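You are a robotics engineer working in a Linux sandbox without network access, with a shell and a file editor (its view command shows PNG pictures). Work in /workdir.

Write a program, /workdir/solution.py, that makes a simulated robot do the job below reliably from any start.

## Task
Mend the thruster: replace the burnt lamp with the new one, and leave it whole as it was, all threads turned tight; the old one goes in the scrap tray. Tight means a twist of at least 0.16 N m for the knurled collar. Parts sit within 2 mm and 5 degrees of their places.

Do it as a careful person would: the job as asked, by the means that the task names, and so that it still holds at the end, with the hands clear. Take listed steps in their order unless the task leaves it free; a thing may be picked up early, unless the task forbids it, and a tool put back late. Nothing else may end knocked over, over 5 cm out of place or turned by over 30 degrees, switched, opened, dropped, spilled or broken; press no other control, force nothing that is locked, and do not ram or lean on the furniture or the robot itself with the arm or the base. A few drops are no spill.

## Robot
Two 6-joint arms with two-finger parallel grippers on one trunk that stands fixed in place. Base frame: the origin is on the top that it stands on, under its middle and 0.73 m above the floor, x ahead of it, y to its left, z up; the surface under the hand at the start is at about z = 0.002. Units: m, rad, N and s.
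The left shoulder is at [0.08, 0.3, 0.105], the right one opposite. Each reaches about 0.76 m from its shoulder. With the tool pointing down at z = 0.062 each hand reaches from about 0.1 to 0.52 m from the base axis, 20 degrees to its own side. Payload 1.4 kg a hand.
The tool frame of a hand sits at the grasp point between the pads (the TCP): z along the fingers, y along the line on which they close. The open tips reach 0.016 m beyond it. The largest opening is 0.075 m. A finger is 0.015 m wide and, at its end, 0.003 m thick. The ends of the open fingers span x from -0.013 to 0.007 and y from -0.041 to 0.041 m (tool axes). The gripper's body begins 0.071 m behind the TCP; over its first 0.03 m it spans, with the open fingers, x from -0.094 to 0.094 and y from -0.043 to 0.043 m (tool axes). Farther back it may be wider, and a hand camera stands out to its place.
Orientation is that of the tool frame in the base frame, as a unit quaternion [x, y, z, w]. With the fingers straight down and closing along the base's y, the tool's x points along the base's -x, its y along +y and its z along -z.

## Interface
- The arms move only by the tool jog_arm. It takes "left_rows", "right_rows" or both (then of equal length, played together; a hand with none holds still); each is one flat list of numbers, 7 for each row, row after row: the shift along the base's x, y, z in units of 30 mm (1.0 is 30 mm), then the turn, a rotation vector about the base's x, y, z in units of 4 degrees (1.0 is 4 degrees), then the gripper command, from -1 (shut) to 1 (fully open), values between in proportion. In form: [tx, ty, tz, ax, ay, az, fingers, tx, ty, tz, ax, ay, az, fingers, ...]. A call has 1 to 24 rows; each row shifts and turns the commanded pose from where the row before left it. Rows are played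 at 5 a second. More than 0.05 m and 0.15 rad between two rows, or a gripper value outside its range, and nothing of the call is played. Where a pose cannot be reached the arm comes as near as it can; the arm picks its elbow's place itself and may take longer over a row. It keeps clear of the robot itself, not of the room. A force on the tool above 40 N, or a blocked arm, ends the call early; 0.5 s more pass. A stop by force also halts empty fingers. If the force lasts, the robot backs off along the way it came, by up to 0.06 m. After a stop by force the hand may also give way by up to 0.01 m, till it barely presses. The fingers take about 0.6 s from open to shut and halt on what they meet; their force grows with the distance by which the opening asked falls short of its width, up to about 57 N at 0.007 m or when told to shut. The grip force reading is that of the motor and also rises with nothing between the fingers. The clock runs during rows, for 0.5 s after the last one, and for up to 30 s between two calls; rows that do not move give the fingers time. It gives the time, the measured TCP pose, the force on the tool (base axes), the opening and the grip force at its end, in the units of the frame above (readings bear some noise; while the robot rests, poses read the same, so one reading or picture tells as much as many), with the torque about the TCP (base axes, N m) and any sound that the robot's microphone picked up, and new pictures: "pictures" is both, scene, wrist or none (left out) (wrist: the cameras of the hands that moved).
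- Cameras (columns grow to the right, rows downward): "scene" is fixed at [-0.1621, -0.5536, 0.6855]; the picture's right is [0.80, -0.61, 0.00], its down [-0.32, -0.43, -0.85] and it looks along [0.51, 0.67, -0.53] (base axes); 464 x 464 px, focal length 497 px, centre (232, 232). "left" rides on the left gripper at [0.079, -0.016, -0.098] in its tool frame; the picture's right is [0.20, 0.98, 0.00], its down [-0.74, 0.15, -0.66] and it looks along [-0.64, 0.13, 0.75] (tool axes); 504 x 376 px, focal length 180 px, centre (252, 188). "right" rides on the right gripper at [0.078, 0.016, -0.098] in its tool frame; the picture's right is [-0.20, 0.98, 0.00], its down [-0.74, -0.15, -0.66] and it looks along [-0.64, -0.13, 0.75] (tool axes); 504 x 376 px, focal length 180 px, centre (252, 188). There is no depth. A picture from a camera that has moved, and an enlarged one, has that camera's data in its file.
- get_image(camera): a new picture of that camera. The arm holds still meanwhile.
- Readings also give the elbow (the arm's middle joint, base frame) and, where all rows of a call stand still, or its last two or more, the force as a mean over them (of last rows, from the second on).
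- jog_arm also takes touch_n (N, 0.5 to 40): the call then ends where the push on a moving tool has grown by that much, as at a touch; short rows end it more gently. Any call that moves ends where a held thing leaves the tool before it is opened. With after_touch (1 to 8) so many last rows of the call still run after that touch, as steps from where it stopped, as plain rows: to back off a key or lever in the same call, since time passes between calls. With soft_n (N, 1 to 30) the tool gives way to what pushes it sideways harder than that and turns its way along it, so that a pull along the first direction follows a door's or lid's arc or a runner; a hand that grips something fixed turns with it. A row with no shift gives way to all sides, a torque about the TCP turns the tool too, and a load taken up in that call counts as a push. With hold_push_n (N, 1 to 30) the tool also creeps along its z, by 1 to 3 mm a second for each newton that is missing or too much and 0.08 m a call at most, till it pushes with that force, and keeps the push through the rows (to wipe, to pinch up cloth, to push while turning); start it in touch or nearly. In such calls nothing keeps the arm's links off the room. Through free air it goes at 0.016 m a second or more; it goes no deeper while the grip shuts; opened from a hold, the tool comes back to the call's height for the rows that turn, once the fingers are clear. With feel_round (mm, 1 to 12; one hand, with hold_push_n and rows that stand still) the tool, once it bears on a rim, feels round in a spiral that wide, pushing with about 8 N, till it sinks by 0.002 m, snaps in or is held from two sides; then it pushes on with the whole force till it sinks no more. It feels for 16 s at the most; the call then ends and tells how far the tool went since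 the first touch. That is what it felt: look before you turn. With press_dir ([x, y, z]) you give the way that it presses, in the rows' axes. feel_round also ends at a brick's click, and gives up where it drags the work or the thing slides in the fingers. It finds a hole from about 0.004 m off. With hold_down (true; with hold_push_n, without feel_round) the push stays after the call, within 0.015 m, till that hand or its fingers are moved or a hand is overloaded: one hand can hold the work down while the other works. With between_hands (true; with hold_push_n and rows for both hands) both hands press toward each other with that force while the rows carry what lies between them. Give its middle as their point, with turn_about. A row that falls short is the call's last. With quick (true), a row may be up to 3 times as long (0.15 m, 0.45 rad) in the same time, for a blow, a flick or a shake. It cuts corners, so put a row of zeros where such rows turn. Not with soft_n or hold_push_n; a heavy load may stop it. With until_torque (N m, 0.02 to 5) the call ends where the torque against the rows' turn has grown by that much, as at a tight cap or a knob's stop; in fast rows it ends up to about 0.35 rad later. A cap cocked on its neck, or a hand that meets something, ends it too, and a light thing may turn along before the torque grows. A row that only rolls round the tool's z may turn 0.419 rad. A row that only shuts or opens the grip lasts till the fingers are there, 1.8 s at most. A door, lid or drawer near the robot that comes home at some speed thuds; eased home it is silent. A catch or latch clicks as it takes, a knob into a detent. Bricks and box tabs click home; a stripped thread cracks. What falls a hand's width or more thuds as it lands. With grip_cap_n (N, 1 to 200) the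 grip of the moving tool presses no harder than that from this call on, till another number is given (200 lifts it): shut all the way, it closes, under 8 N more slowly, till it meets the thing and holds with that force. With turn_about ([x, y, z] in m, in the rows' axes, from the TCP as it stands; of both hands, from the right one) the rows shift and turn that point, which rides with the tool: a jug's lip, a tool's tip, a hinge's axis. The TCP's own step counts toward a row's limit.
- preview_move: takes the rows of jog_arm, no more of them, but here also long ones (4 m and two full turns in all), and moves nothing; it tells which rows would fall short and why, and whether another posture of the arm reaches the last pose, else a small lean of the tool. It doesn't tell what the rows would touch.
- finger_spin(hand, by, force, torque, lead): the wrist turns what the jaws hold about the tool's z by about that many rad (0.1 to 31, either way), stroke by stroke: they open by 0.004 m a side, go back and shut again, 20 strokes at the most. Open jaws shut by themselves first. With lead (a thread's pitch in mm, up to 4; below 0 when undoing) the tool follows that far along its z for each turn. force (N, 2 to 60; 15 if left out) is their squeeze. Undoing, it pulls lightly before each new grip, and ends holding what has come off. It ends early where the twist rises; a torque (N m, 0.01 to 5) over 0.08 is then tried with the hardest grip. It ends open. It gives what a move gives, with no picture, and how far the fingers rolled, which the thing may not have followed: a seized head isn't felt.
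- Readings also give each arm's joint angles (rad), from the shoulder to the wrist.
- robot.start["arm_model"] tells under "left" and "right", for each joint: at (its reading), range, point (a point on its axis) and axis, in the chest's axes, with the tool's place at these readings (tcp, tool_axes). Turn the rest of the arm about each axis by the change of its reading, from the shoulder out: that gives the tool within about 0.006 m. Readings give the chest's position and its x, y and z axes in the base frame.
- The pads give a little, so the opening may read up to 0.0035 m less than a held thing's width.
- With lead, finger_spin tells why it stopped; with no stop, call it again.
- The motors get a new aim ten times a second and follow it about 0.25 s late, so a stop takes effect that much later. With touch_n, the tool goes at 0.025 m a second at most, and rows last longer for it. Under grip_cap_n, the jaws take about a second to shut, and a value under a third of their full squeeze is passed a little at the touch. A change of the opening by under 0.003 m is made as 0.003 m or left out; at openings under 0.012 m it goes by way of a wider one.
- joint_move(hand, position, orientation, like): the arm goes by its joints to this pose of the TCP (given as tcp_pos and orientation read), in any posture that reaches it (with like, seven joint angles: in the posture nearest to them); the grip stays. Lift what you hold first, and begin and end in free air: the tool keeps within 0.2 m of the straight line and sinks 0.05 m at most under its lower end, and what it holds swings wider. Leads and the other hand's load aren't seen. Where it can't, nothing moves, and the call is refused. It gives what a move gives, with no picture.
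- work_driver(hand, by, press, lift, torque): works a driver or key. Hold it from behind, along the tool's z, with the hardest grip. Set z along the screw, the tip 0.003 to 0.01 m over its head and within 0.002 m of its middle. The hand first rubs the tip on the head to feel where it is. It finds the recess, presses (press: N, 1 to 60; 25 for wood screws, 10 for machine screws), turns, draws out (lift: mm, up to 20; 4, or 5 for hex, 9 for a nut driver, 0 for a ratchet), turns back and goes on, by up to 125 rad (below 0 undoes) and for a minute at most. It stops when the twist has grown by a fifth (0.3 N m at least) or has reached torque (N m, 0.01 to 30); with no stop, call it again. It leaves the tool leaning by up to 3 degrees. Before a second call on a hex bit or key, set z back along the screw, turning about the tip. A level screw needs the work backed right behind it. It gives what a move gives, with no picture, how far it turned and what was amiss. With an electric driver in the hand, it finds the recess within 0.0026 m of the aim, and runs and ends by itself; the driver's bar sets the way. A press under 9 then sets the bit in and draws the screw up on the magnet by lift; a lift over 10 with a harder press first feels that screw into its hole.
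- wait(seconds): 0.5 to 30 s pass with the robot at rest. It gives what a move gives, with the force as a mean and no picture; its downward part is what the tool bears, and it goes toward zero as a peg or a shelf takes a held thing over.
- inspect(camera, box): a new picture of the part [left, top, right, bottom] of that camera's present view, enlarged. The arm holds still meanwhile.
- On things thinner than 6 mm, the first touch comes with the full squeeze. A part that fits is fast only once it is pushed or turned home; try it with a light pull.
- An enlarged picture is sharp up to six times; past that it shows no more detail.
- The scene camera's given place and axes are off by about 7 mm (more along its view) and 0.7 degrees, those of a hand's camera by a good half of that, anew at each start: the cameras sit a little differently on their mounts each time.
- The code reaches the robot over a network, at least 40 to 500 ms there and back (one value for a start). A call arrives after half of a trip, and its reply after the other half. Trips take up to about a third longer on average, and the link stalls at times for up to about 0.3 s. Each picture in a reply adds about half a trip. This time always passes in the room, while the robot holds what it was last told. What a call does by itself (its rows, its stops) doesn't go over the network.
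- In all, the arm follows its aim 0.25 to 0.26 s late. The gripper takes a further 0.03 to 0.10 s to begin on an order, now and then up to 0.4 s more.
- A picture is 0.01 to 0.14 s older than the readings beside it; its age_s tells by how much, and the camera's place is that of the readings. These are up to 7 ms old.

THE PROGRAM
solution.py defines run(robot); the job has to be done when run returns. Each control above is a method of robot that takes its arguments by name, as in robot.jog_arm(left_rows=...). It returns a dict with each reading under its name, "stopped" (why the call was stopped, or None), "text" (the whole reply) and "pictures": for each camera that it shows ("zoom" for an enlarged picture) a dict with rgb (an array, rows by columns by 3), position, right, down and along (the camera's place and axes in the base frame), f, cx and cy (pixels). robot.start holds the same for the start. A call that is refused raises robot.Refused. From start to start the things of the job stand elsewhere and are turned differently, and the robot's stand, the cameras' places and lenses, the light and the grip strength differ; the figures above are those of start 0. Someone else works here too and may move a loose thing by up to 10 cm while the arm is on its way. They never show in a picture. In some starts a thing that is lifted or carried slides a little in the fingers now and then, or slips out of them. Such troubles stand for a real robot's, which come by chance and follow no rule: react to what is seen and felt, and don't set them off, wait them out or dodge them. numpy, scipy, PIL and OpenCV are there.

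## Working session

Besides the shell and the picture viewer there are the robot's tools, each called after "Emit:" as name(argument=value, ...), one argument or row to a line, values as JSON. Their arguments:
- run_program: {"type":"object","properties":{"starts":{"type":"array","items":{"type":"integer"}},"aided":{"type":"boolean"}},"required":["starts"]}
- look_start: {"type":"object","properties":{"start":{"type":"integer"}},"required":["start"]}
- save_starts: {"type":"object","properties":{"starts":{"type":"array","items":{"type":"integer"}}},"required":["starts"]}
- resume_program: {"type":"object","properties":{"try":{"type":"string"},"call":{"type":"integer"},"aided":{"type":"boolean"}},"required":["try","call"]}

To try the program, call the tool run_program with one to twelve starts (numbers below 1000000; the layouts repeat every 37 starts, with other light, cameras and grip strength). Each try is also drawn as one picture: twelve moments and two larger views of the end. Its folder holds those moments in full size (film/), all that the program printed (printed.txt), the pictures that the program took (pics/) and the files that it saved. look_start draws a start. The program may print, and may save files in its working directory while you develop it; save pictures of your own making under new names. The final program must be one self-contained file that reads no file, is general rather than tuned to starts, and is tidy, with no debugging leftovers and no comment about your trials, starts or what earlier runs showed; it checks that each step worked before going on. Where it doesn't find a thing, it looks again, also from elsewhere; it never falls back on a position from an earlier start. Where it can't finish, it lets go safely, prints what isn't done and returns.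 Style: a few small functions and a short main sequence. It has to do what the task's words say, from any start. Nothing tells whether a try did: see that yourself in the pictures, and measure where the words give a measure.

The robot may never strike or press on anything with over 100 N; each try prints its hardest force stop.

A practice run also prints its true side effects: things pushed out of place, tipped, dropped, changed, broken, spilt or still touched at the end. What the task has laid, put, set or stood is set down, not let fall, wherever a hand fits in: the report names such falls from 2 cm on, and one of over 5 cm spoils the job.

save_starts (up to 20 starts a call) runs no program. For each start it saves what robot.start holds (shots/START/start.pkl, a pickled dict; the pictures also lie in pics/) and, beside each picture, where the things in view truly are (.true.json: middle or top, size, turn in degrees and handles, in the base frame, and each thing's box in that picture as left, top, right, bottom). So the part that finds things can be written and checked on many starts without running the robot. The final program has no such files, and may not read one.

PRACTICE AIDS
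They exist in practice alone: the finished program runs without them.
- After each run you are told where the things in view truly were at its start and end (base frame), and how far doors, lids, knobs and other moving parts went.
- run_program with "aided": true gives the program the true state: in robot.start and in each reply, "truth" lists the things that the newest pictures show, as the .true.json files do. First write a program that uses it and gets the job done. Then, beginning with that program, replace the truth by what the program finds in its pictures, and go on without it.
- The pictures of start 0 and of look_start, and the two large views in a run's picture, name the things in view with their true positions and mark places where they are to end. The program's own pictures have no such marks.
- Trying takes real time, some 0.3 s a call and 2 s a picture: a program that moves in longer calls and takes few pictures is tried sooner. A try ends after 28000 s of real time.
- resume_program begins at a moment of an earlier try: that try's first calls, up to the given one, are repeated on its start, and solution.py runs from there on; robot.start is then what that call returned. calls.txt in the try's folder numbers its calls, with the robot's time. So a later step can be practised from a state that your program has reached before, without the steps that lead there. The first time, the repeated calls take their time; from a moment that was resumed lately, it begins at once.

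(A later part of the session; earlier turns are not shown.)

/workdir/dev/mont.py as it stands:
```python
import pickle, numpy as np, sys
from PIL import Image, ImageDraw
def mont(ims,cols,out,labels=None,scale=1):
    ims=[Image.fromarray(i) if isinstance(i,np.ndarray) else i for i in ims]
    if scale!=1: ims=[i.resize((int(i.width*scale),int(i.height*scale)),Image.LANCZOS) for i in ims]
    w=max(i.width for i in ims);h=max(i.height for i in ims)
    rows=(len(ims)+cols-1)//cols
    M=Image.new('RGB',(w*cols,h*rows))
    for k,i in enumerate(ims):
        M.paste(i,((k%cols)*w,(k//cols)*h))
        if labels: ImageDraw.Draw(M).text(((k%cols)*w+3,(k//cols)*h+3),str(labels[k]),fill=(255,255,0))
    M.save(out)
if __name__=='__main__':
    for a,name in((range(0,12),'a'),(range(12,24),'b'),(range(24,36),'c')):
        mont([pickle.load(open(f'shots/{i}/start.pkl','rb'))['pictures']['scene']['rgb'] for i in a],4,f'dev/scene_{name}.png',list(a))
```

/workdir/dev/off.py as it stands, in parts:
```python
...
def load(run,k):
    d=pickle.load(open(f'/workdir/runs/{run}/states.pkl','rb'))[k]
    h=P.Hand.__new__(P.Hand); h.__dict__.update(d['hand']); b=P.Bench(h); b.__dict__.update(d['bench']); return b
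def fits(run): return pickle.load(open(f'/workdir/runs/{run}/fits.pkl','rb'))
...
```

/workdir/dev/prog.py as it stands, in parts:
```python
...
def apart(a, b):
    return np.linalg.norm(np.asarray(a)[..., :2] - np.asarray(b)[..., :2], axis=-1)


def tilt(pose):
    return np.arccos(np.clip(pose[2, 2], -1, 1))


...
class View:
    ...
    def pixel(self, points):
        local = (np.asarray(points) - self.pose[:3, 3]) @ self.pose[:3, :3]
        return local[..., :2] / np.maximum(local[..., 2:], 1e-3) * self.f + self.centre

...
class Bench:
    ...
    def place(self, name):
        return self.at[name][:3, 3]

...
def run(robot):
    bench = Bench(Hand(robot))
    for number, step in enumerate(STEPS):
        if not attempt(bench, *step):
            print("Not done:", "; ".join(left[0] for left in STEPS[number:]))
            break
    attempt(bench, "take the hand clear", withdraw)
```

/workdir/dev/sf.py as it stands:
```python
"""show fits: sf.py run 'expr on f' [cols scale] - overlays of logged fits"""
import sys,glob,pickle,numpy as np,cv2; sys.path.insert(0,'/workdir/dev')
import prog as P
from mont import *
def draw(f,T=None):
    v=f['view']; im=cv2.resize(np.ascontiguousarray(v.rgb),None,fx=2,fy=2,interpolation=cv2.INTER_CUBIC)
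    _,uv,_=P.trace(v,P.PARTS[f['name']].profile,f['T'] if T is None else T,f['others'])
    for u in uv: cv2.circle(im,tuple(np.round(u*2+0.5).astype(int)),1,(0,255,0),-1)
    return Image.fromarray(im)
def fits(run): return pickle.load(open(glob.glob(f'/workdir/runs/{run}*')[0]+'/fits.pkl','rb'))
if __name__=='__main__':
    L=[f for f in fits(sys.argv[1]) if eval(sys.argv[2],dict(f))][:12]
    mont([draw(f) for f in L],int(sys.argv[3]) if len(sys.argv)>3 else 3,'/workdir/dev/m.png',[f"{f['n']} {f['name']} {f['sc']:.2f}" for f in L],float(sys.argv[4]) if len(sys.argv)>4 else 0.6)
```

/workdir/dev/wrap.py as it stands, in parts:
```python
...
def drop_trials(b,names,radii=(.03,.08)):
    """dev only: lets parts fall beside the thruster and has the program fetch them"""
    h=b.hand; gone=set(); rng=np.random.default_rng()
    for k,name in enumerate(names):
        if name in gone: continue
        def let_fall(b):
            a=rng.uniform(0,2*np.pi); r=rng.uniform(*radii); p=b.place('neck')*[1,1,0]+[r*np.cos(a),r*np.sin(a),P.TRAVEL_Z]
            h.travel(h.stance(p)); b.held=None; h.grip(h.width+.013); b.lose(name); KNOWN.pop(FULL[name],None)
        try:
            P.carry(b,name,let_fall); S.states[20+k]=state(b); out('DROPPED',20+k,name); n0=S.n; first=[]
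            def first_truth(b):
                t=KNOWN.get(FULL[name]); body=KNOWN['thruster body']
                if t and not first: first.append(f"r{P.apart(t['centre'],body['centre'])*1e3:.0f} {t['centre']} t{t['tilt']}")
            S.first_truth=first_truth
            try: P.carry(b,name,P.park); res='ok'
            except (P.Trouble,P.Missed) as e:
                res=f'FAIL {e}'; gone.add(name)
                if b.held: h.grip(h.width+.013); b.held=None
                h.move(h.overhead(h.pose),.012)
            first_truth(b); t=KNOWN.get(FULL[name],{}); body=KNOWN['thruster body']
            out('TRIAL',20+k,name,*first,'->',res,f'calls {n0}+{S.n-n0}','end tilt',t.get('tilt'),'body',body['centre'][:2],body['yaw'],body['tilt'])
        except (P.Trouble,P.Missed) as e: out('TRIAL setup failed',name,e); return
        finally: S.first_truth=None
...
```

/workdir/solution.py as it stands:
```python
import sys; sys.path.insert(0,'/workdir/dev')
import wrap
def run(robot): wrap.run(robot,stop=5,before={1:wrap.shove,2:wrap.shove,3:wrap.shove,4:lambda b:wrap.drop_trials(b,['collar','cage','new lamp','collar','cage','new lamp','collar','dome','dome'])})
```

Emit:
run_program(
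  starts=[1,6,11,17,24,31],
  aided=true,
)

```text
start 1: the program ran to its end; ended at 2922 s after 1313 calls; force stops 0; side effects: none; picture: runs/055_start1/film.png
truly, at the start (base frame, m): thruster body middle [0.427, 0.294, 0.058], turned -86.0 degrees; lamp middle [0.5, 0.148, 0.012], turned 115.0 degrees; thruster dome middle [0.427, 0.294, 0.132], turned -86.0 degrees; knurled collar middle [0.427, 0.294, 0.114], turned -86.0 degrees; scrap top [0.217, 0.087, 0.006], turned -150.0 degrees; landing leg middle [0.441, -0.213, 0.044], turned 180.0 degrees; moon base middle [0.37, -0.362, 0.037], turned -90.0 degrees; white fuel tank middle [0.34, -0.212, 0.024], turned -90.0 degrees; landing leg middle [0.441, -0.169, 0.044], turned -180.0 degrees; orange fuel tank middle [0.27, -0.212, 0.024], turned -90.0 degrees; orange fuel tank middle [0.34, -0.152, 0.024], turned -90.0 degrees; landing leg middle [0.441, -0.125, 0.044], turned -180.0 degrees; landing leg middle [0.441, -0.081, 0.044], turned -180.0 degrees; leaflet middle [0.64, 0.236, 0.133], turned -90.0 degrees; white fuel tank middle [0.28, -0.087, 0.024], turned -90.0 degrees; leaflet middle [0.644, -0.392, 0.133], turned -90.0 degrees
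truly, at the end (base frame, m): thruster body middle [0.426, 0.293, 0.058], turned -84.0 degrees; vane cage middle [0.39, 0.183, 0.013], turned 66.0 degrees; knurled collar middle [0.472, 0.348, 0.019], turned -38.0 degrees; burnt lamp middle [0.22, 0.086, 0.016], turned -139.0 degrees; scrap top [0.217, 0.087, 0.006], turned -150.0 degrees; landing leg middle [0.441, -0.213, 0.044], turned 180.0 degrees; moon base middle [0.37, -0.362, 0.037], turned -90.0 degrees; white fuel tank middle [0.34, -0.212, 0.024], turned -90.0 degrees; landing leg middle [0.441, -0.169, 0.044], turned -180.0 degrees; orange fuel tank middle [0.27, -0.212, 0.024], turned -90.0 degrees; orange fuel tank middle [0.34, -0.152, 0.024], turned -90.0 degrees; scrap tray middle [0.217, 0.087, 0.013], turned -150.0 degrees; landing leg middle [0.441, -0.125, 0.044], turned -180.0 degrees; landing leg middle [0.441, -0.081, 0.044], turned -180.0 degrees; white fuel tank middle [0.28, -0.087, 0.024], turned -90.0 degrees; leaflet middle [0.644, -0.392, 0.133], turned -90.0 degrees
Once more for the collar: it has moved.
Once more for the dome: it has moved.
Once more for the cage: it has moved.
Once more for the cage: it lay awkwardly.
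Once more for the new lamp: it lay awkwardly.
Once more for the cage: it lay awkwardly.
Once more for the cage: it lay awkwardly.
Once more for the cage: it has moved.
Once more for the cage: it lay awkwardly.
Once more for the cage: it lay awkwardly.
Once more for the cage: it lay awkwardly.
Once more for the cage: it lay awkwardly.

start 6: the program ran to its end; ended at 2851 s after 1260 calls; force stops 0; side effects: none; picture: runs/055_start6/film.png
truly, at the start (base frame, m): thruster body middle [0.409, 0.114, 0.058], turned -71.0 degrees; lamp middle [0.306, 0.143, 0.012], turned -130.0 degrees; thruster dome middle [0.409, 0.114, 0.132], turned -71.0 degrees; knurled collar middle [0.409, 0.114, 0.114], turned -71.0 degrees; scrap top [0.3, 0.283, 0.006], turned -90.0 degrees; landing leg middle [0.441, -0.263, 0.044], turned 180.0 degrees; landing leg middle [0.441, -0.219, 0.044], turned -180.0 degrees; white fuel tank middle [0.34, -0.262, 0.024], turned -90.0 degrees; scrap tray middle [0.3, 0.283, 0.013], turned -90.0 degrees; landing leg middle [0.441, -0.175, 0.044], turned -180.0 degrees; orange fuel tank middle [0.34, -0.202, 0.024], turned -90.0 degrees; moon base middle [0.37, -0.412, 0.037], turned -90.0 degrees; orange fuel tank middle [0.27, -0.262, 0.024], turned -90.0 degrees; landing leg middle [0.441, -0.131, 0.044], turned -180.0 degrees; leaflet middle [0.644, 0.183, 0.133], turned -90.0 degrees; leaflet middle [0.644, -0.442, 0.133], turned -90.0 degrees
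truly, at the end (base frame, m): thruster body middle [0.409, 0.114, 0.058], turned -71.0 degrees; lamp middle [0.282, 0.074, 0.012], turned -25.0 degrees; vane cage middle [0.351, 0.004, 0.013], turned -111.0 degrees; thruster dome middle [0.395, 0.24, 0.02], turned -128.0 degrees; knurled collar middle [0.458, 0.071, 0.02], turned 43.0 degrees; burnt lamp middle [0.304, 0.285, 0.016], turned -50.0 degrees; scrap top [0.3, 0.283, 0.006], turned -90.0 degrees; landing leg middle [0.441, -0.263, 0.044], turned 180.0 degrees; landing leg middle [0.441, -0.219, 0.044], turned -180.0 degrees; white fuel tank middle [0.34, -0.262, 0.024], turned -90.0 degrees; landing leg middle [0.441, -0.175, 0.044], turned -180.0 degrees; orange fuel tank middle [0.34, -0.202, 0.024], turned -90.0 degrees; moon base middle [0.37, -0.412, 0.037], turned -90.0 degrees; orange fuel tank middle [0.27, -0.262, 0.024], turned -90.0 degrees; landing leg middle [0.441, -0.131, 0.044], turned -180.0 degrees; scrap tray middle [0.3, 0.283, 0.013], turned -90.0 degrees
Once more for the collar: it has moved.
Once more for the dome: it has moved.
Once more for the cage: it has moved.
Once more for the collar: it slipped out of the fingers.
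Once more for the cage: it lay awkwardly.
Once more for the cage: it lay awkwardly.
Once more for the cage: it lay awkwardly.
Once more for the dome: it lay awkwardly.

start 11: the program ran to its end; ended at 5170 s after 1898 calls; force stops 0; side effects: none; picture: runs/055_start11/film.png
truly, at the start (base frame, m): thruster body middle [0.303, 0.109, 0.058], turned -69.0 degrees; lamp middle [0.246, 0.008, 0.012], turned 29.0 degrees; thruster dome middle [0.303, 0.109, 0.132], turned -69.0 degrees; knurled collar middle [0.303, 0.109, 0.114], turned -69.0 degrees; scrap top [0.437, 0.146, 0.006], turned -93.0 degrees; landing leg middle [0.441, -0.263, 0.044], turned 180.0 degrees; landing leg middle [0.441, -0.219, 0.044], turned -180.0 degrees; white fuel tank middle [0.34, -0.262, 0.024], turned -90.0 degrees; landing leg middle [0.441, -0.175, 0.044], turned -180.0 degrees; orange fuel tank middle [0.34, -0.202, 0.024], turned -90.0 degrees; moon base middle [0.37, -0.412, 0.037], turned -90.0 degrees; orange fuel tank middle [0.27, -0.262, 0.024], turned -90.0 degrees; landing leg middle [0.441, -0.131, 0.044], turned -180.0 degrees; scrap tray middle [0.437, 0.146, 0.013], turned -93.0 degrees; leaflet middle [0.644, 0.183, 0.133], turned -90.0 degrees; leaflet middle [0.644, -0.442, 0.133], turned -90.0 degrees
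truly, at the end (base frame, m): thruster body middle [0.304, 0.109, 0.058], turned -70.0 degrees; lamp middle [0.217, 0.02, 0.012], turned 147.0 degrees; vane cage middle [0.041, 0.094, 0.011], turned -68.0 degrees; thruster dome middle [0.323, 0.317, 0.02], turned -69.0 degrees; knurled collar middle [0.274, 0.239, 0.01], turned -57.0 degrees; burnt lamp middle [0.303, 0.109, 0.115], turned -70.0 degrees; scrap top [0.437, 0.146, 0.006], turned -93.0 degrees; landing leg middle [0.441, -0.263, 0.044], turned 180.0 degrees; landing leg middle [0.441, -0.219, 0.044], turned -180.0 degrees; white fuel tank middle [0.34, -0.262, 0.024], turned -90.0 degrees; landing leg middle [0.441, -0.175, 0.044], turned -180.0 degrees; orange fuel tank middle [0.34, -0.202, 0.024], turned -90.0 degrees; moon base middle [0.37, -0.412, 0.037], turned -90.0 degrees; orange fuel tank middle [0.27, -0.262, 0.024], turned -90.0 degrees; landing leg middle [0.441, -0.131, 0.044], turned -180.0 degrees; white fuel tank middle [0.28, -0.137, 0.024], turned -90.0 degrees
Once more for the collar: it has moved.
Once more for the dome: it has moved.
Once more for the cage: it has moved.
Once more for the collar: the fingers haven't shut on it.
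Once more for the collar: it slipped out of the fingers.
Once more for the collar: the fingers haven't shut on it.
Once more for the collar: the fingers haven't shut on it.
Once more for the collar: the fingers haven't shut on it.
Once more for the collar: the fingers haven't shut on it.
Once more for the collar: it lay awkwardly.
Once more for the collar: it has moved.
Once more for the collar: it has moved.
Once more for the collar: it has moved.
Once more for the collar: it lay awkwardly.
Once more for the collar: it lay awkwardly.
Once more for the cage: it lies otherwise than it seemed.
Once more for the cage: it has moved.
Once more for the cage: it lies otherwise than it seemed.
Once more for the cage: it lies otherwise than it seemed.
Once more for the cage: it has moved.
Once more for the cage: it has moved.
Once more for the cage: it has moved.
Once more for the cage: it lies otherwise than it seemed.
Once more for the cage: the fingers haven't shut on it.
Once more for the cage: it has moved.
Once more for the cage: it has moved.
Once more for the cage: it has moved.
Once more for the dome: it lay awkwardly.
Once more for the dome: it has moved.
Once more for the dome: it has moved.
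Once more for the dome: it has moved.
Once more for the dome: it has moved.
Once more for the dome: it has moved.
Once more for the dome: it has moved.
Once more for the dome: it has moved.
Once more for the dome: it has moved.
Once more for the dome: it has moved.
Once more for the dome: it has moved.
Once more for the dome: it has moved.
Once more for the cage: it has moved.
Once more for the cage: it has moved.
Once more for the cage: it has moved.
Once more for the cage: the fingers haven't shut on it.
Once more for the cage: it lies otherwise than it seemed.
Can't put the burnt lamp in the scrap tray: the hand can't get at the cage.
Not done: put the burnt lamp in the scrap tray

start 17: the program ran to its end; ended at 3325 s after 1713 calls; force stops 0; side effects: none; picture: runs/055_start17/film.png
truly, at the start (base frame, m): thruster body middle [0.219, 0.165, 0.058], turned -100.0 degrees; lamp middle [0.386, 0.304, 0.012], turned -105.0 degrees; thruster dome middle [0.219, 0.165, 0.132], turned -100.0 degrees; knurled collar middle [0.219, 0.165, 0.114], turned -100.0 degrees; scrap top [0.2, 0.383, 0.006], turned -90.0 degrees; leaflet middle [0.544, 0.285, 0.133], turned -90.0 degrees; leaflet middle [0.544, -0.342, 0.133], turned -90.0 degrees; landing leg middle [0.341, -0.163, 0.044], turned 180.0 degrees; moon base middle [0.27, -0.312, 0.037], turned -90.0 degrees; landing leg middle [0.341, -0.119, 0.044], turned -180.0 degrees; white fuel tank middle [0.24, -0.162, 0.024], turned -90.0 degrees; landing leg middle [0.341, -0.075, 0.044], turned -180.0 degrees; scrap tray middle [0.2, 0.383, 0.013], turned -90.0 degrees; orange fuel tank middle [0.24, -0.102, 0.024], turned -90.0 degrees; landing leg middle [0.341, -0.031, 0.044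], turned -180.0 degrees; orange fuel tank middle [0.17, -0.162, 0.024], turned -90.0 degrees
truly, at the end (base frame, m): thruster body middle [0.192, 0.174, 0.058], turned -89.0 degrees; vane cage middle [0.319, 0.373, 0.013], turned -32.0 degrees; thruster dome middle [0.255, 0.126, 0.02], turned 76.0 degrees; knurled collar middle [0.31, 0.221, 0.01], turned 47.0 degrees; burnt lamp middle [0.203, 0.383, 0.016], turned 81.0 degrees; scrap top [0.198, 0.382, 0.006], turned -90.0 degrees; leaflet middle [0.544, -0.342, 0.133], turned -90.0 degrees; landing leg middle [0.341, -0.163, 0.044], turned 180.0 degrees; moon base middle [0.27, -0.312, 0.037], turned -90.0 degrees; scrap tray middle [0.198, 0.382, 0.013], turned -90.0 degrees; landing leg middle [0.341, -0.119, 0.044], turned -180.0 degrees; white fuel tank middle [0.24, -0.162, 0.024], turned -90.0 degrees; landing leg middle [0.341, -0.075, 0.044], turned -180.0 degrees; orange fuel tank middle [0.24, -0.102, 0.024], turned -90.0 degrees; landing leg middle [0.341, -0.031, 0.044], turned -180.0 degrees; orange fuel tank middle [0.17, -0.162, 0.024], turned -90.0 degrees
Once more for the collar: it has moved.
Once more for the dome: it has moved.
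Once more for the cage: it has moved.
Once more for the collar: it lay awkwardly.
Once more for the collar: it lay awkwardly.
Once more for the cage: it lay awkwardly.
Once more for the cage: it lay awkwardly.
Once more for the collar: it lay awkwardly.
Once more for the cage: it has moved.
Once more for the cage: the fingers haven't shut on it.
Once more for the cage: it lay awkwardly.
Once more for the collar: it lay awkwardly.
Once more for the collar: it lay awkwardly.
Once more for the burnt lamp: it has moved.
Once more for the burnt lamp: it has moved.
Once more for the burnt lamp: the fingers haven't shut on it.
Once more for the burnt lamp: it lay awkwardly.

start 24: the program ran to its end; ended at 3595 s after 1422 calls; force stops 1, the hardest at 40 N; side effects: ep burnt was dropped, not set down; picture: runs/055_start24/film.png
truly, at the start (base frame, m): thruster body middle [0.314, 0.198, 0.058], turned -105.0 degrees; lamp middle [0.404, 0.184, 0.012], turned 155.0 degrees; thruster dome middle [0.314, 0.198, 0.132], turned -105.0 degrees; knurled collar middle [0.314, 0.198, 0.114], turned -105.0 degrees; scrap top [0.3, 0.383, 0.006], turned -90.0 degrees; moon base middle [0.37, -0.312, 0.037], turned -90.0 degrees; landing leg middle [0.441, -0.163, 0.044], turned 180.0 degrees; scrap tray middle [0.3, 0.383, 0.013], turned -90.0 degrees; white fuel tank middle [0.34, -0.162, 0.024], turned -90.0 degrees; landing leg middle [0.441, -0.119, 0.044], turned -180.0 degrees; orange fuel tank middle [0.34, -0.102, 0.024], turned -90.0 degrees; landing leg middle [0.441, -0.075, 0.044], turned -180.0 degrees; leaflet middle [0.639, 0.298, 0.133], turned -90.0 degrees; engine bell middle [0.27, -0.467, 0.017], turned -90.0 degrees; leaflet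 middle [0.644, -0.342, 0.133], turned -90.0 degrees; landing leg middle [0.441, -0.031, 0.044], turned -180.0 degrees
truly, at the end (base frame, m): thruster body middle [0.318, 0.192, 0.058], turned -94.0 degrees; lamp middle [0.372, 0.156, 0.012], turned -135.0 degrees; vane cage middle [0.414, -0.015, 0.014], turned 70.0 degrees; thruster dome middle [0.41, 0.323, 0.02], turned 143.0 degrees; knurled collar middle [0.252, 0.133, 0.017], turned -71.0 degrees; burnt lamp middle [0.305, 0.153, 0.026], turned -91.0 degrees; scrap top [0.299, 0.383, 0.006], turned -90.0 degrees; moon base middle [0.37, -0.312, 0.037], turned -90.0 degrees; landing leg middle [0.441, -0.163, 0.044], turned 180.0 degrees; white fuel tank middle [0.34, -0.162, 0.024], turned -90.0 degrees; landing leg middle [0.441, -0.119, 0.044], turned -180.0 degrees; orange fuel tank middle [0.34, -0.102, 0.024], turned -90.0 degrees; landing leg middle [0.441, -0.075, 0.044], turned -180.0 degrees; engine bell middle [0.27, -0.467, 0.017], turned -90.0 degrees; leaflet middle [0.644, -0.342, 0.133], turned -90.0 degrees; scrap tray middle [0.299, 0.383, 0.013], turned -90.0 degrees
Once more for the collar: it has moved.
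Once more for the dome: it has moved.
Once more for the cage: it has moved.
Once more for the new lamp: the fingers haven't shut on it.
Once more for the new lamp: the fingers haven't shut on it.
Once more for the new lamp: the fingers haven't shut on it.
Once more for the new lamp: the fingers haven't shut on it.
Once more for the new lamp: the fingers haven't shut on it.
Once more for the new lamp: the fingers haven't shut on it.
Once more for the new lamp: the fingers haven't shut on it.
Once more for the new lamp: the fingers haven't shut on it.
Once more for the new lamp: the fingers haven't shut on it.
Once more for the new lamp: the fingers haven't shut on it.
Once more for the new lamp: the fingers haven't shut on it.
Once more for the new lamp: the fingers haven't shut on it.
Once more for the dome: it lay awkwardly.
Once more for the dome: it lay awkwardly.
Once more for the dome: it lay awkwardly.
Once more for the dome: it lay awkwardly.
Once more for the burnt lamp: it has moved.
Can't put the burnt lamp in the scrap tray: the hand can't get at the cage.
Not done: put the burnt lamp in the scrap tray

start 31: the program ran to its end; ended at 2751 s after 1122 calls; force stops 1, the hardest at 40 N; side effects: none; picture: runs/055_start31/film.png
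truly, at the start (base frame, m): thruster body middle [0.359, 0.117, 0.058], turned -35.0 degrees; lamp middle [0.387, 0.223, 0.012], turned 164.0 degrees; thruster dome middle [0.359, 0.117, 0.132], turned -35.0 degrees; knurled collar middle [0.359, 0.117, 0.114], turned -35.0 degrees; scrap top [0.3, 0.283, 0.006], turned -90.0 degrees; landing leg middle [0.441, -0.263, 0.044], turned 180.0 degrees; landing leg middle [0.441, -0.219, 0.044], turned -180.0 degrees; white fuel tank middle [0.34, -0.262, 0.024], turned -90.0 degrees; scrap tray middle [0.3, 0.283, 0.013], turned -90.0 degrees; landing leg middle [0.441, -0.175, 0.044], turned -180.0 degrees; orange fuel tank middle [0.34, -0.202, 0.024], turned -90.0 degrees; moon base middle [0.37, -0.412, 0.037], turned -90.0 degrees; orange fuel tank middle [0.27, -0.262, 0.024], turned -90.0 degrees; landing leg middle [0.441, -0.131, 0.044], turned -180.0 degrees; white fuel tank middle [0.28, -0.137, 0.024], turned -90.0 degrees; leaflet middle [0.643, 0.213, 0.133], turned -92.0 degrees
truly, at the end (base frame, m): thruster body middle [0.359, 0.117, 0.058], turned -35.0 degrees; lamp middle [0.279, 0.033, 0.012], turned -175.0 degrees; vane cage middle [0.648, 0.016, 0.014], turned 84.0 degrees; thruster dome middle [0.303, 0.201, 0.02], turned 55.0 degrees; knurled collar middle [0.259, 0.14, 0.01], turned 69.0 degrees; burnt lamp middle [0.359, 0.118, 0.115], turned -36.0 degrees; scrap top [0.3, 0.284, 0.006], turned -90.0 degrees; landing leg middle [0.441, -0.263, 0.044], turned 180.0 degrees; landing leg middle [0.441, -0.219, 0.044], turned -180.0 degrees; white fuel tank middle [0.34, -0.262, 0.024], turned -90.0 degrees; landing leg middle [0.441, -0.175, 0.044], turned -180.0 degrees; orange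 fuel tank middle [0.34, -0.202, 0.024], turned -90.0 degrees; moon base middle [0.37, -0.412, 0.037], turned -90.0 degrees; orange fuel tank middle [0.27, -0.262, 0.024], turned -90.0 degrees; landing leg middle [0.441, -0.131, 0.044], turned -180.0 degrees; white fuel tank middle [0.28, -0.137, 0.024], turned -90.0 degrees
Once more for the collar: it has moved.
Once more for the dome: it has moved.
Once more for the cage: it has moved.
Once more for the collar: it lay awkwardly.
Once more for the cage: it lies otherwise than it seemed.
Once more for the cage: the fingers haven't shut on it.
Once more for the new lamp: it lay awkwardly.
Once more for the new lamp: it lay awkwardly.
Once more for the dome: it has moved.
Can't put the burnt lamp in the scrap tray: the arm was stopped on its way.
Not done: put the burnt lamp in the scrap tray
```

```bash
cd /workdir; cp dev/prog_051.py solution.py; cp dev/prog.py dev/prog_055.py; for d in runs/055_*; do echo == $d; grep TRIAL $d/trace.txt | sed 's/TRIAL //;s/calls //;s/end tilt /e/;s/body.*\] /b/' | cut -c1-130; done
```

```text
== runs/055_start1
[404] 20 collar r71 [0.474, 0.345, 0.019] t20 -> FAIL the collar is nowhere to be seen 311+93 e20 b-84.0 0
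[532] 21 cage r71 [0.355, 0.289, 0.013] t0 -> ok 433+99 e0 b-84.0 0
[662] 22 new lamp r54 [0.413, 0.345, 0.026] t0 -> ok 563+99 e0 b-84.0 0
[1077] 24 cage r104 [0.417, 0.189, 0.013] t166 -> ok 694+383 e0 b-84.0 0
[1155] 25 new lamp r84 [0.5, 0.254, 0.012] t0 -> ok 1107+48 e0 b-84.0 0
[1268] 27 dome r183 [0.527, 0.446, 0.018] t99 -> FAIL the dome is nowhere to be seen 1185+83 e99 b-84.0 0
== runs/055_start11
[645] 20 collar r77 [0.281, 0.183, 0.018] t160 -> FAIL the collar keeps getting away 298+347 e0 b-70.0 0
[952] 21 cage r263 [0.041, 0.094, 0.011] t180 -> FAIL the cage keeps getting away 675+277 e180 b-70.0 0
[1043] 22 new lamp r221 [0.432, -0.071, 0.01] t0 -> ok 982+61 e0 b-70.0 0
[1109] 25 new lamp r59 [0.245, 0.102, 0.012] t0 -> FAIL there is no room to right the new lamp 1071+38 e180 b-70.0 0
[1648] 27 dome r144 [0.16, 0.102, 0.017] t156 -> FAIL the dome keeps getting away 1137+511 e180 b-70.0 0
== runs/055_start17
[474] 20 collar r128 [0.173, 0.046, 0.01] t180 -> ok 307+167 e0 b-100.0 0
[659] 21 cage r103 [0.221, 0.268, 0.013] t180 -> ok 505+154 e0 b-100.0 0
[742] 22 new lamp r199 [0.021, 0.184, 0.01] t180 -> ok 691+51 e180 b-100.0 0
[867] 23 collar r72 [0.214, 0.237, 0.02] t24 -> ok 772+95 e0 b-100.0 0
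[1104] 24 cage r43 [0.251, 0.137, 0.027] t0 -> ok 899+205 e0 b-89.0 0
[1198] 25 new lamp r171 [0.021, 0.184, 0.01] t180 -> FAIL there is no room to right the new lamp 1137+61 e180 b-89.0 0
[1384] 26 collar r61 [0.229, 0.222, 0.021] t25 -> ok 1277+107 e0 b-89.0 0
[1498] 27 dome r79 [0.255, 0.127, 0.02] t99 -> FAIL the dome is nowhere to be seen 1415+83 e99 b-89.0 0
== runs/055_start24
[407] 20 collar r74 [0.258, 0.147, 0.018] t20 -> FAIL the collar is nowhere to be seen 311+96 e20 b-102.0 0
[451] 21 cage r235 [0.414, -0.015, 0.014] t141 -> FAIL the hand can't get at the cage 442+9 e141 b-102.0 0
[539] 22 new lamp r73 [0.372, 0.156, 0.012] t0 -> ok 483+56 e0 b-102.0 0
[1015] 25 new lamp r73 [0.372, 0.156, 0.012] t0 -> FAIL the new lamp keeps getting away 568+447 e0 b-94.0 0
[1269] 27 dome r149 [0.185, 0.26, 0.017] t156 -> ok 1052+217 e0 b-94.0 0
[1397] 28 dome r76 [0.253, 0.232, 0.02] t0 -> ok 1297+100 e0 b-94.0 0
== runs/055_start31
[405] 20 collar r136 [0.374, -0.018, 0.01] t180 -> FAIL something is in the way of the collar 310+95 e0 b-35.0 0
[577] 21 cage r306 [0.648, 0.016, 0.014] t166 -> FAIL the arm was stopped on its way 436+141 e166 b-35.0 0
[702] 22 new lamp r42 [0.329, 0.146, 0.026] t0 -> ok 606+96 e0 b-35.0 0
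[835] 25 new lamp r70 [0.371, 0.186, 0.012] t0 -> ok 732+103 e0 b-35.0 0
[1105] 27 dome r101 [0.303, 0.201, 0.02] t99 -> FAIL the dome is nowhere to be seen 864+241 e99 b-35.0 0
== runs/055_start6
[419] 20 collar r79 [0.483, 0.142, 0.01] t0 -> ok 296+123 e0 b-71.0 0
[512] 21 cage r124 [0.532, 0.133, 0.013] t0 -> ok 450+62 e0 b-71.0 0
[600] 22 new lamp r188 [0.444, -0.071, 0.01] t0 -> ok 544+56 e0 b-71.0 0
[725] 23 collar r65 [0.458, 0.071, 0.02] t23 -> FAIL the collar is nowhere to be seen 632+93 e23 b-71.0 0
[957] 24 cage r232 [0.41, 0.346, 0.013] t166 -> ok 755+202 e0 b-71.0 0
[1039] 25 new lamp r77 [0.333, 0.127, 0.012] t0 -> ok 990+49 e0 b-71.0 0
[1210] 27 dome r121 [0.291, 0.141, 0.019] t156 -> FAIL the dome is nowhere to be seen 1069+141 e180 b-71.0 0
```

```bash
cd /workdir/dev; cat > off3.py <<'E'
from off import *
from sf import draw,mont
ims=[];lab=[]
for run,a,b,p in(('055_start1',311,404,(.474,.345)),('055_start24',311,407,(.258,.147)),('055_start6',632,725,(.458,.071))):
    A=fits(run); bb=load(run,4); body=[t for f in A for t in f['truth'] if t['name']=='thruster body'][0]['centre']; p=np.array(p)+bb.place('neck')[:2]-body[:2]
    L=[f for f in A if f['name']=='collar' and a<=f['n']<=b and len(f['guesses'])==1]
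    near=[f for f in L if P.apart(f['guess'][:3,3],p)<.04]
    best=lambda f:max((g for g in A if g['n']==f['n']),key=lambda g:g['sc'])
    print(run,len(L),[(f['n'],round(P.apart(f['guess'][:3,3],p)*1e3),round(float(best(f)['sc']),2)) for f in near])
    for f in sorted(near,key=lambda f:P.apart(f['guess'][:3,3],p))[:4]: g=best(f); ims.append(draw(g)); lab.append(f"{run[4:]} {f['n']} t{np.degrees(P.tilt(g['T'])):.0f} {g['sc']:.2f}")
mont(ims,4,'m.png',lab,.33)
E
python off3.py
```

```text
055_start1 52 []
055_start24 55 []
055_start6 53 []Traceback (most recent call last):
  File "/workdir/dev/off3.py", line 11, in <module>
    mont(ims,4,'m.png',lab,.33)
    ~~~~^^^^^^^^^^^^^^^^^^^^^^^
  File "/workdir/dev/mont.py", line 6, in mont
    w=max(i.width for i in ims);h=max(i.height for i in ims)
ValueError: max() iterable argument is empty
```

View /workdir/dev/m.png

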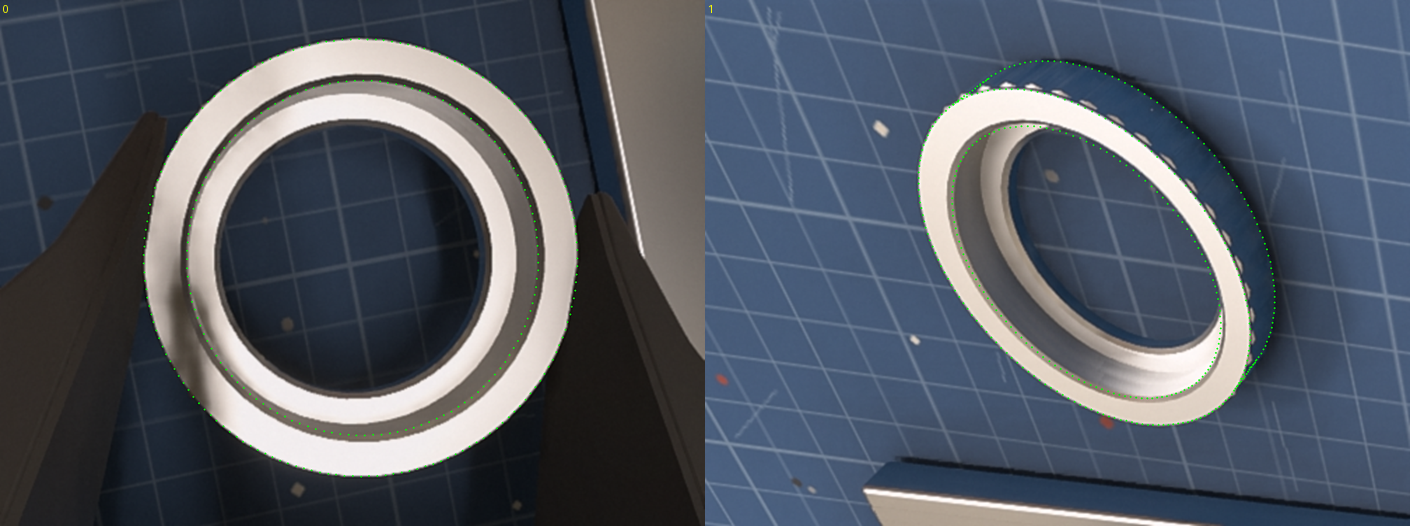

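```bash
cd /workdir/dev; cat > off3.py <<'E'
from off import *
from sf import draw,mont
import cv2
ims=[];lab=[]
for run,a,b,p in(('055_start1',311,404,(.474,.345)),('055_start24',311,407,(.258,.147)),('055_start6',632,725,(.458,.071))):
    A=pickle.load(open(f'/workdir/runs/{run}/looks.pkl','rb')); bb=load(run,4); body=[t for f in A for t in f['truth'] if t['name']=='thruster body'][-1]['centre']; p=np.r_[np.array(p)+bb.place('neck')[:2]-body[:2],.019]
    for k,l in enumerate([l for l in A if a<=l['n']<=b][:13]):
        v=l['view']; im=np.ascontiguousarray(v.rgb); u=v.pixel(p); im=cv2.getRectSubPix(cv2.copyMakeBorder(im,1,1,1,1,cv2.BORDER_CONSTANT),(110,110),tuple(map(float,u+1))); ims.append(im); lab.append(f"{k} {int(v.sure)} r{u[1]:.0f}")
mont(ims,13,'m.png',lab,1)
E
python off3.py
```

```text
(no output)
```

View /workdir/dev/m.png

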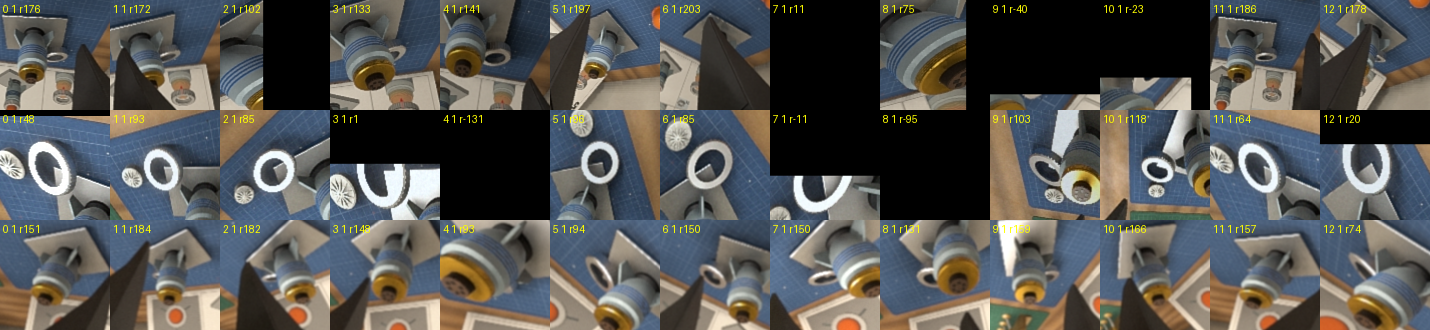

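```bash
cd /workdir; awk '{n=substr($1,2)+0} n>=310&&n<=405&&/searched|grasp across|set_down|let_go|shut_on|hold|steer/' runs/055_start31/trace.txt | sed 's/thruster //g;s/knurled //' | cut -c1-150; echo; awk '{n=substr($1,2)+0} n>=298&&n<=420&&/searched|grasp across|set_down|let_go|shut_on|hold|settle|sc0.[4-9]|!! jog/' runs/055_start11/trace.txt | sed 's/thruster //g;s/knurled //' | cut -c1-140 | head -14;  echo; awk '{n=substr($1,2)+0} n>=1071&&n<=1109&&/searched|grasp across|set_down|let_go|shut_on|hold|spin/' runs/055_start11/trace.txt | sed 's/thruster //g;s/burnt.*//' | cut -c1-140; grep -h "40 N\|force" runs/055_start24/trace.txt | cut -c1-150 | head -3
```

```text
[314]   !! searched collar [373.4 -19.7  18.5] 180 collar[0.374, -0.018, 0.01]y-13t180
[315]    grasp across [367.  -16.6  23.3] z [ 0.6 -0.3 -0.8] ease 19.1 collar[0.374, -0.018, 0.01]y-13t180
[328]   shut_on collar w0.0537 T-0.01 body[0.359, 0.117, 0.058]y-35t0 collar[0.374, -0.018, 0.01]y-13t180
[338]    steer 10 left -2.2 (-1.3,0.6,-34.4|-1) (-1.5,1.5,-31.8|-1) (-0.7,0.8,-25.6|-0) (-0.5,0.5,-23.1|0) (-0.1,-0.2,-17.4|-1) (0.6,0.1,-12.3|-1) (-0
[339]    fit collar [373.9 -19.9  54.9] d[ 0.3  0.4 -0.1] tilt180@180 sc0.60 hold[-1.9  0.5  8.3][40.2 -0.1]
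[343]    set_down [260. 140.   2.] -60 -40
[348]    fit collar [261.1 128.8  53.2] d[0.2 0.2 0.4] tilt100@81 sc0.54 hold[-1.7  0.4  8.1][40.3 -0.2]
[358]    steer 10 left 2.1 (1.9,-0.6,21.6|-1) (0.6,-0.2,15.6|0) (0.6,-0.3,10.3|-0) (0.2,-0.6,4.6|0) (-0.5,-0.1,3.3|0) (0.2,0.7,2.6|1) (0.2,0.8,2.4|2) 
[359]   let_go collar w0.0664 T0.0 body[0.359, 0.117, 0.058]y-35t0 collar[0.257, 0.137, 0.03]y-9t90
[363]    grasp across [258.2 141.6  40.4] z [-0.1 -0.6 -0.8] ease 25.0 collar[0.257, 0.137, 0.03]y-9t90
[380]   shut_on collar w0.0537 T-0.03 body[0.359, 0.117, 0.058]y-35t0 collar[0.258, 0.137, 0.029]y-10t90
[389]    steer 9 left -1.2 (-1.7,0.3,-33.6|-1) (-1.2,-0.2,-27.9|-1) (-1.1,0.1,-22.6|-1) (-0.4,0.3,-17.6|-1) (0.6,-1.0,-12.2|-2) (-0.3,0.9,-7.1|-2) (0.
[390]    fit collar [256.8 127.5  65.8] d[0.6 0.1 0. ] tilt90@80 sc0.66 hold[-4.3  0.4 15.7][50.3  0.4]
[392]    set_down [260. 140.   2.] -60 -40
[397]    fit collar [261.7 135.5  28.2] d[ 0.   0.1 -0.1] tilt10@90 sc0.71 hold[-4.3  0.4 15.8][50.   0.4]
[403]    steer 6 left 11.3 (2.1,-2.5,20.0|0) (1.3,-0.2,15.6|-0) (0.8,0.6,11.6|2) (0.7,0.3,11.6|3) (0.5,0.3,11.2|5) (0.5,0.3,11.3|4)

[298]   !! jog_arm:  heard: thud w 0.0677
[302]    fit collar [278.7 183.9  30.1] x81 tilt154@-34 sc0.43 
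[310]    fit collar [279.3 182.7  27. ] x81 tilt160@-70 sc0.74 
[310]   !! searched collar [279.3 182.7  27. ] 160 collar[0.281, 0.183, 0.018]y46t160
[311]    grasp across [279.  182.1  35.1] z [ 0.5  0.3 -0.8] ease 8.9 collar[0.281, 0.183, 0.018]y46t160
[317]    fit collar [280.1 182.5  26.2] d[ 0.8 -0.1 -0.8] tilt160@-68 sc0.89 
[320]    fit collar [280.  182.7  26.1] d[-0.1  0.1 -0.1] tilt160@-69 sc0.95 
[323]    fit collar [280.1 182.6  26. ] d[ 0.1 -0.1 -0.1] tilt160@-69 sc0.96 
[331]    fit collar [273.6 189.6  19.3] x81 tilt180@-178 sc0.72 
[331]   !! searched collar [273.6 189.6  19.3] 180 collar[0.274, 0.192, 0.01]y51t180
[332]    grasp across [273.  189.2  29.3] z [ 0.5  0.3 -0.8] ease 12.1 collar[0.274, 0.192, 0.01]y51t180
[338]    fit collar [274.2 189.1  18.5] d[ 0.6 -0.5 -0.8] tilt179@118 sc0.98 
[341]    fit collar [274.1 189.   18.2] d[-0.  -0.  -0.3] tilt180@136 sc0.99 
[344]    fit collar [274.2 189.1  18.2] d[ 0.   0.1 -0. ] tilt180@153 sc0.99 

[1075]   !! searched new lamp [245.7  98.5   1.4] 2 lamp[0.245, 0.102, 0.012]y27t0 
[1075]    spin 30 at [245.7  98.5   1.4] ease -8.7
[1076]    grasp across [238.7  97.7  23.3] z [ 0.7  0.  -0.8] ease 10.1 lamp[0.245, 0.102, 0.012]y27t0 
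[1092]   shut_on new lamp w0.0191 T0.06 lamp[0.245, 0.102, 0.012]y27t0
[1103]    fit new lamp [234.5  97.2  37.9] d[ 0.9 -0.1 -0.8] tilt1@-35 sc0.50 hold[ 7.   0.6 22.4][-40.9   0.4]
[1103]    fit new lamp [234.6  97.2  37.9] x35 tilt1@-36 sc0.49 hold[ 7.   0.6 22.4][-41.    0.4]
[1103]    spin 0 at [260. -10.   2.] ease 25.0
[1109]    spin 0 at [409.8 261.8   2. ] ease 25.0
[617]   !! jog_arm: stopped in row 2 (left hand): the force on the tool passed its limit at 40 N (the readings are from after the stop); the commanded
```

```bash
cd /workdir; md5sum solution.py dev/prog.py dev/prog_051.py dev/prog_055.py; wc -l dev/prog.py solution.py; ls runs | tail -10
```

```text
68789a53208aa03340c1f5f5d4847201  solution.py
c424615dd8f3f419f20750fc4bfa19a0  dev/prog.py
68789a53208aa03340c1f5f5d4847201  dev/prog_051.py
c424615dd8f3f419f20750fc4bfa19a0  dev/prog_055.py
  1196 dev/prog.py
  1135 solution.py
  2331 total
053_start27
053_start3
053_start8
054_start14
055_start1
055_start11
055_start17
055_start24
055_start31
055_start6
```

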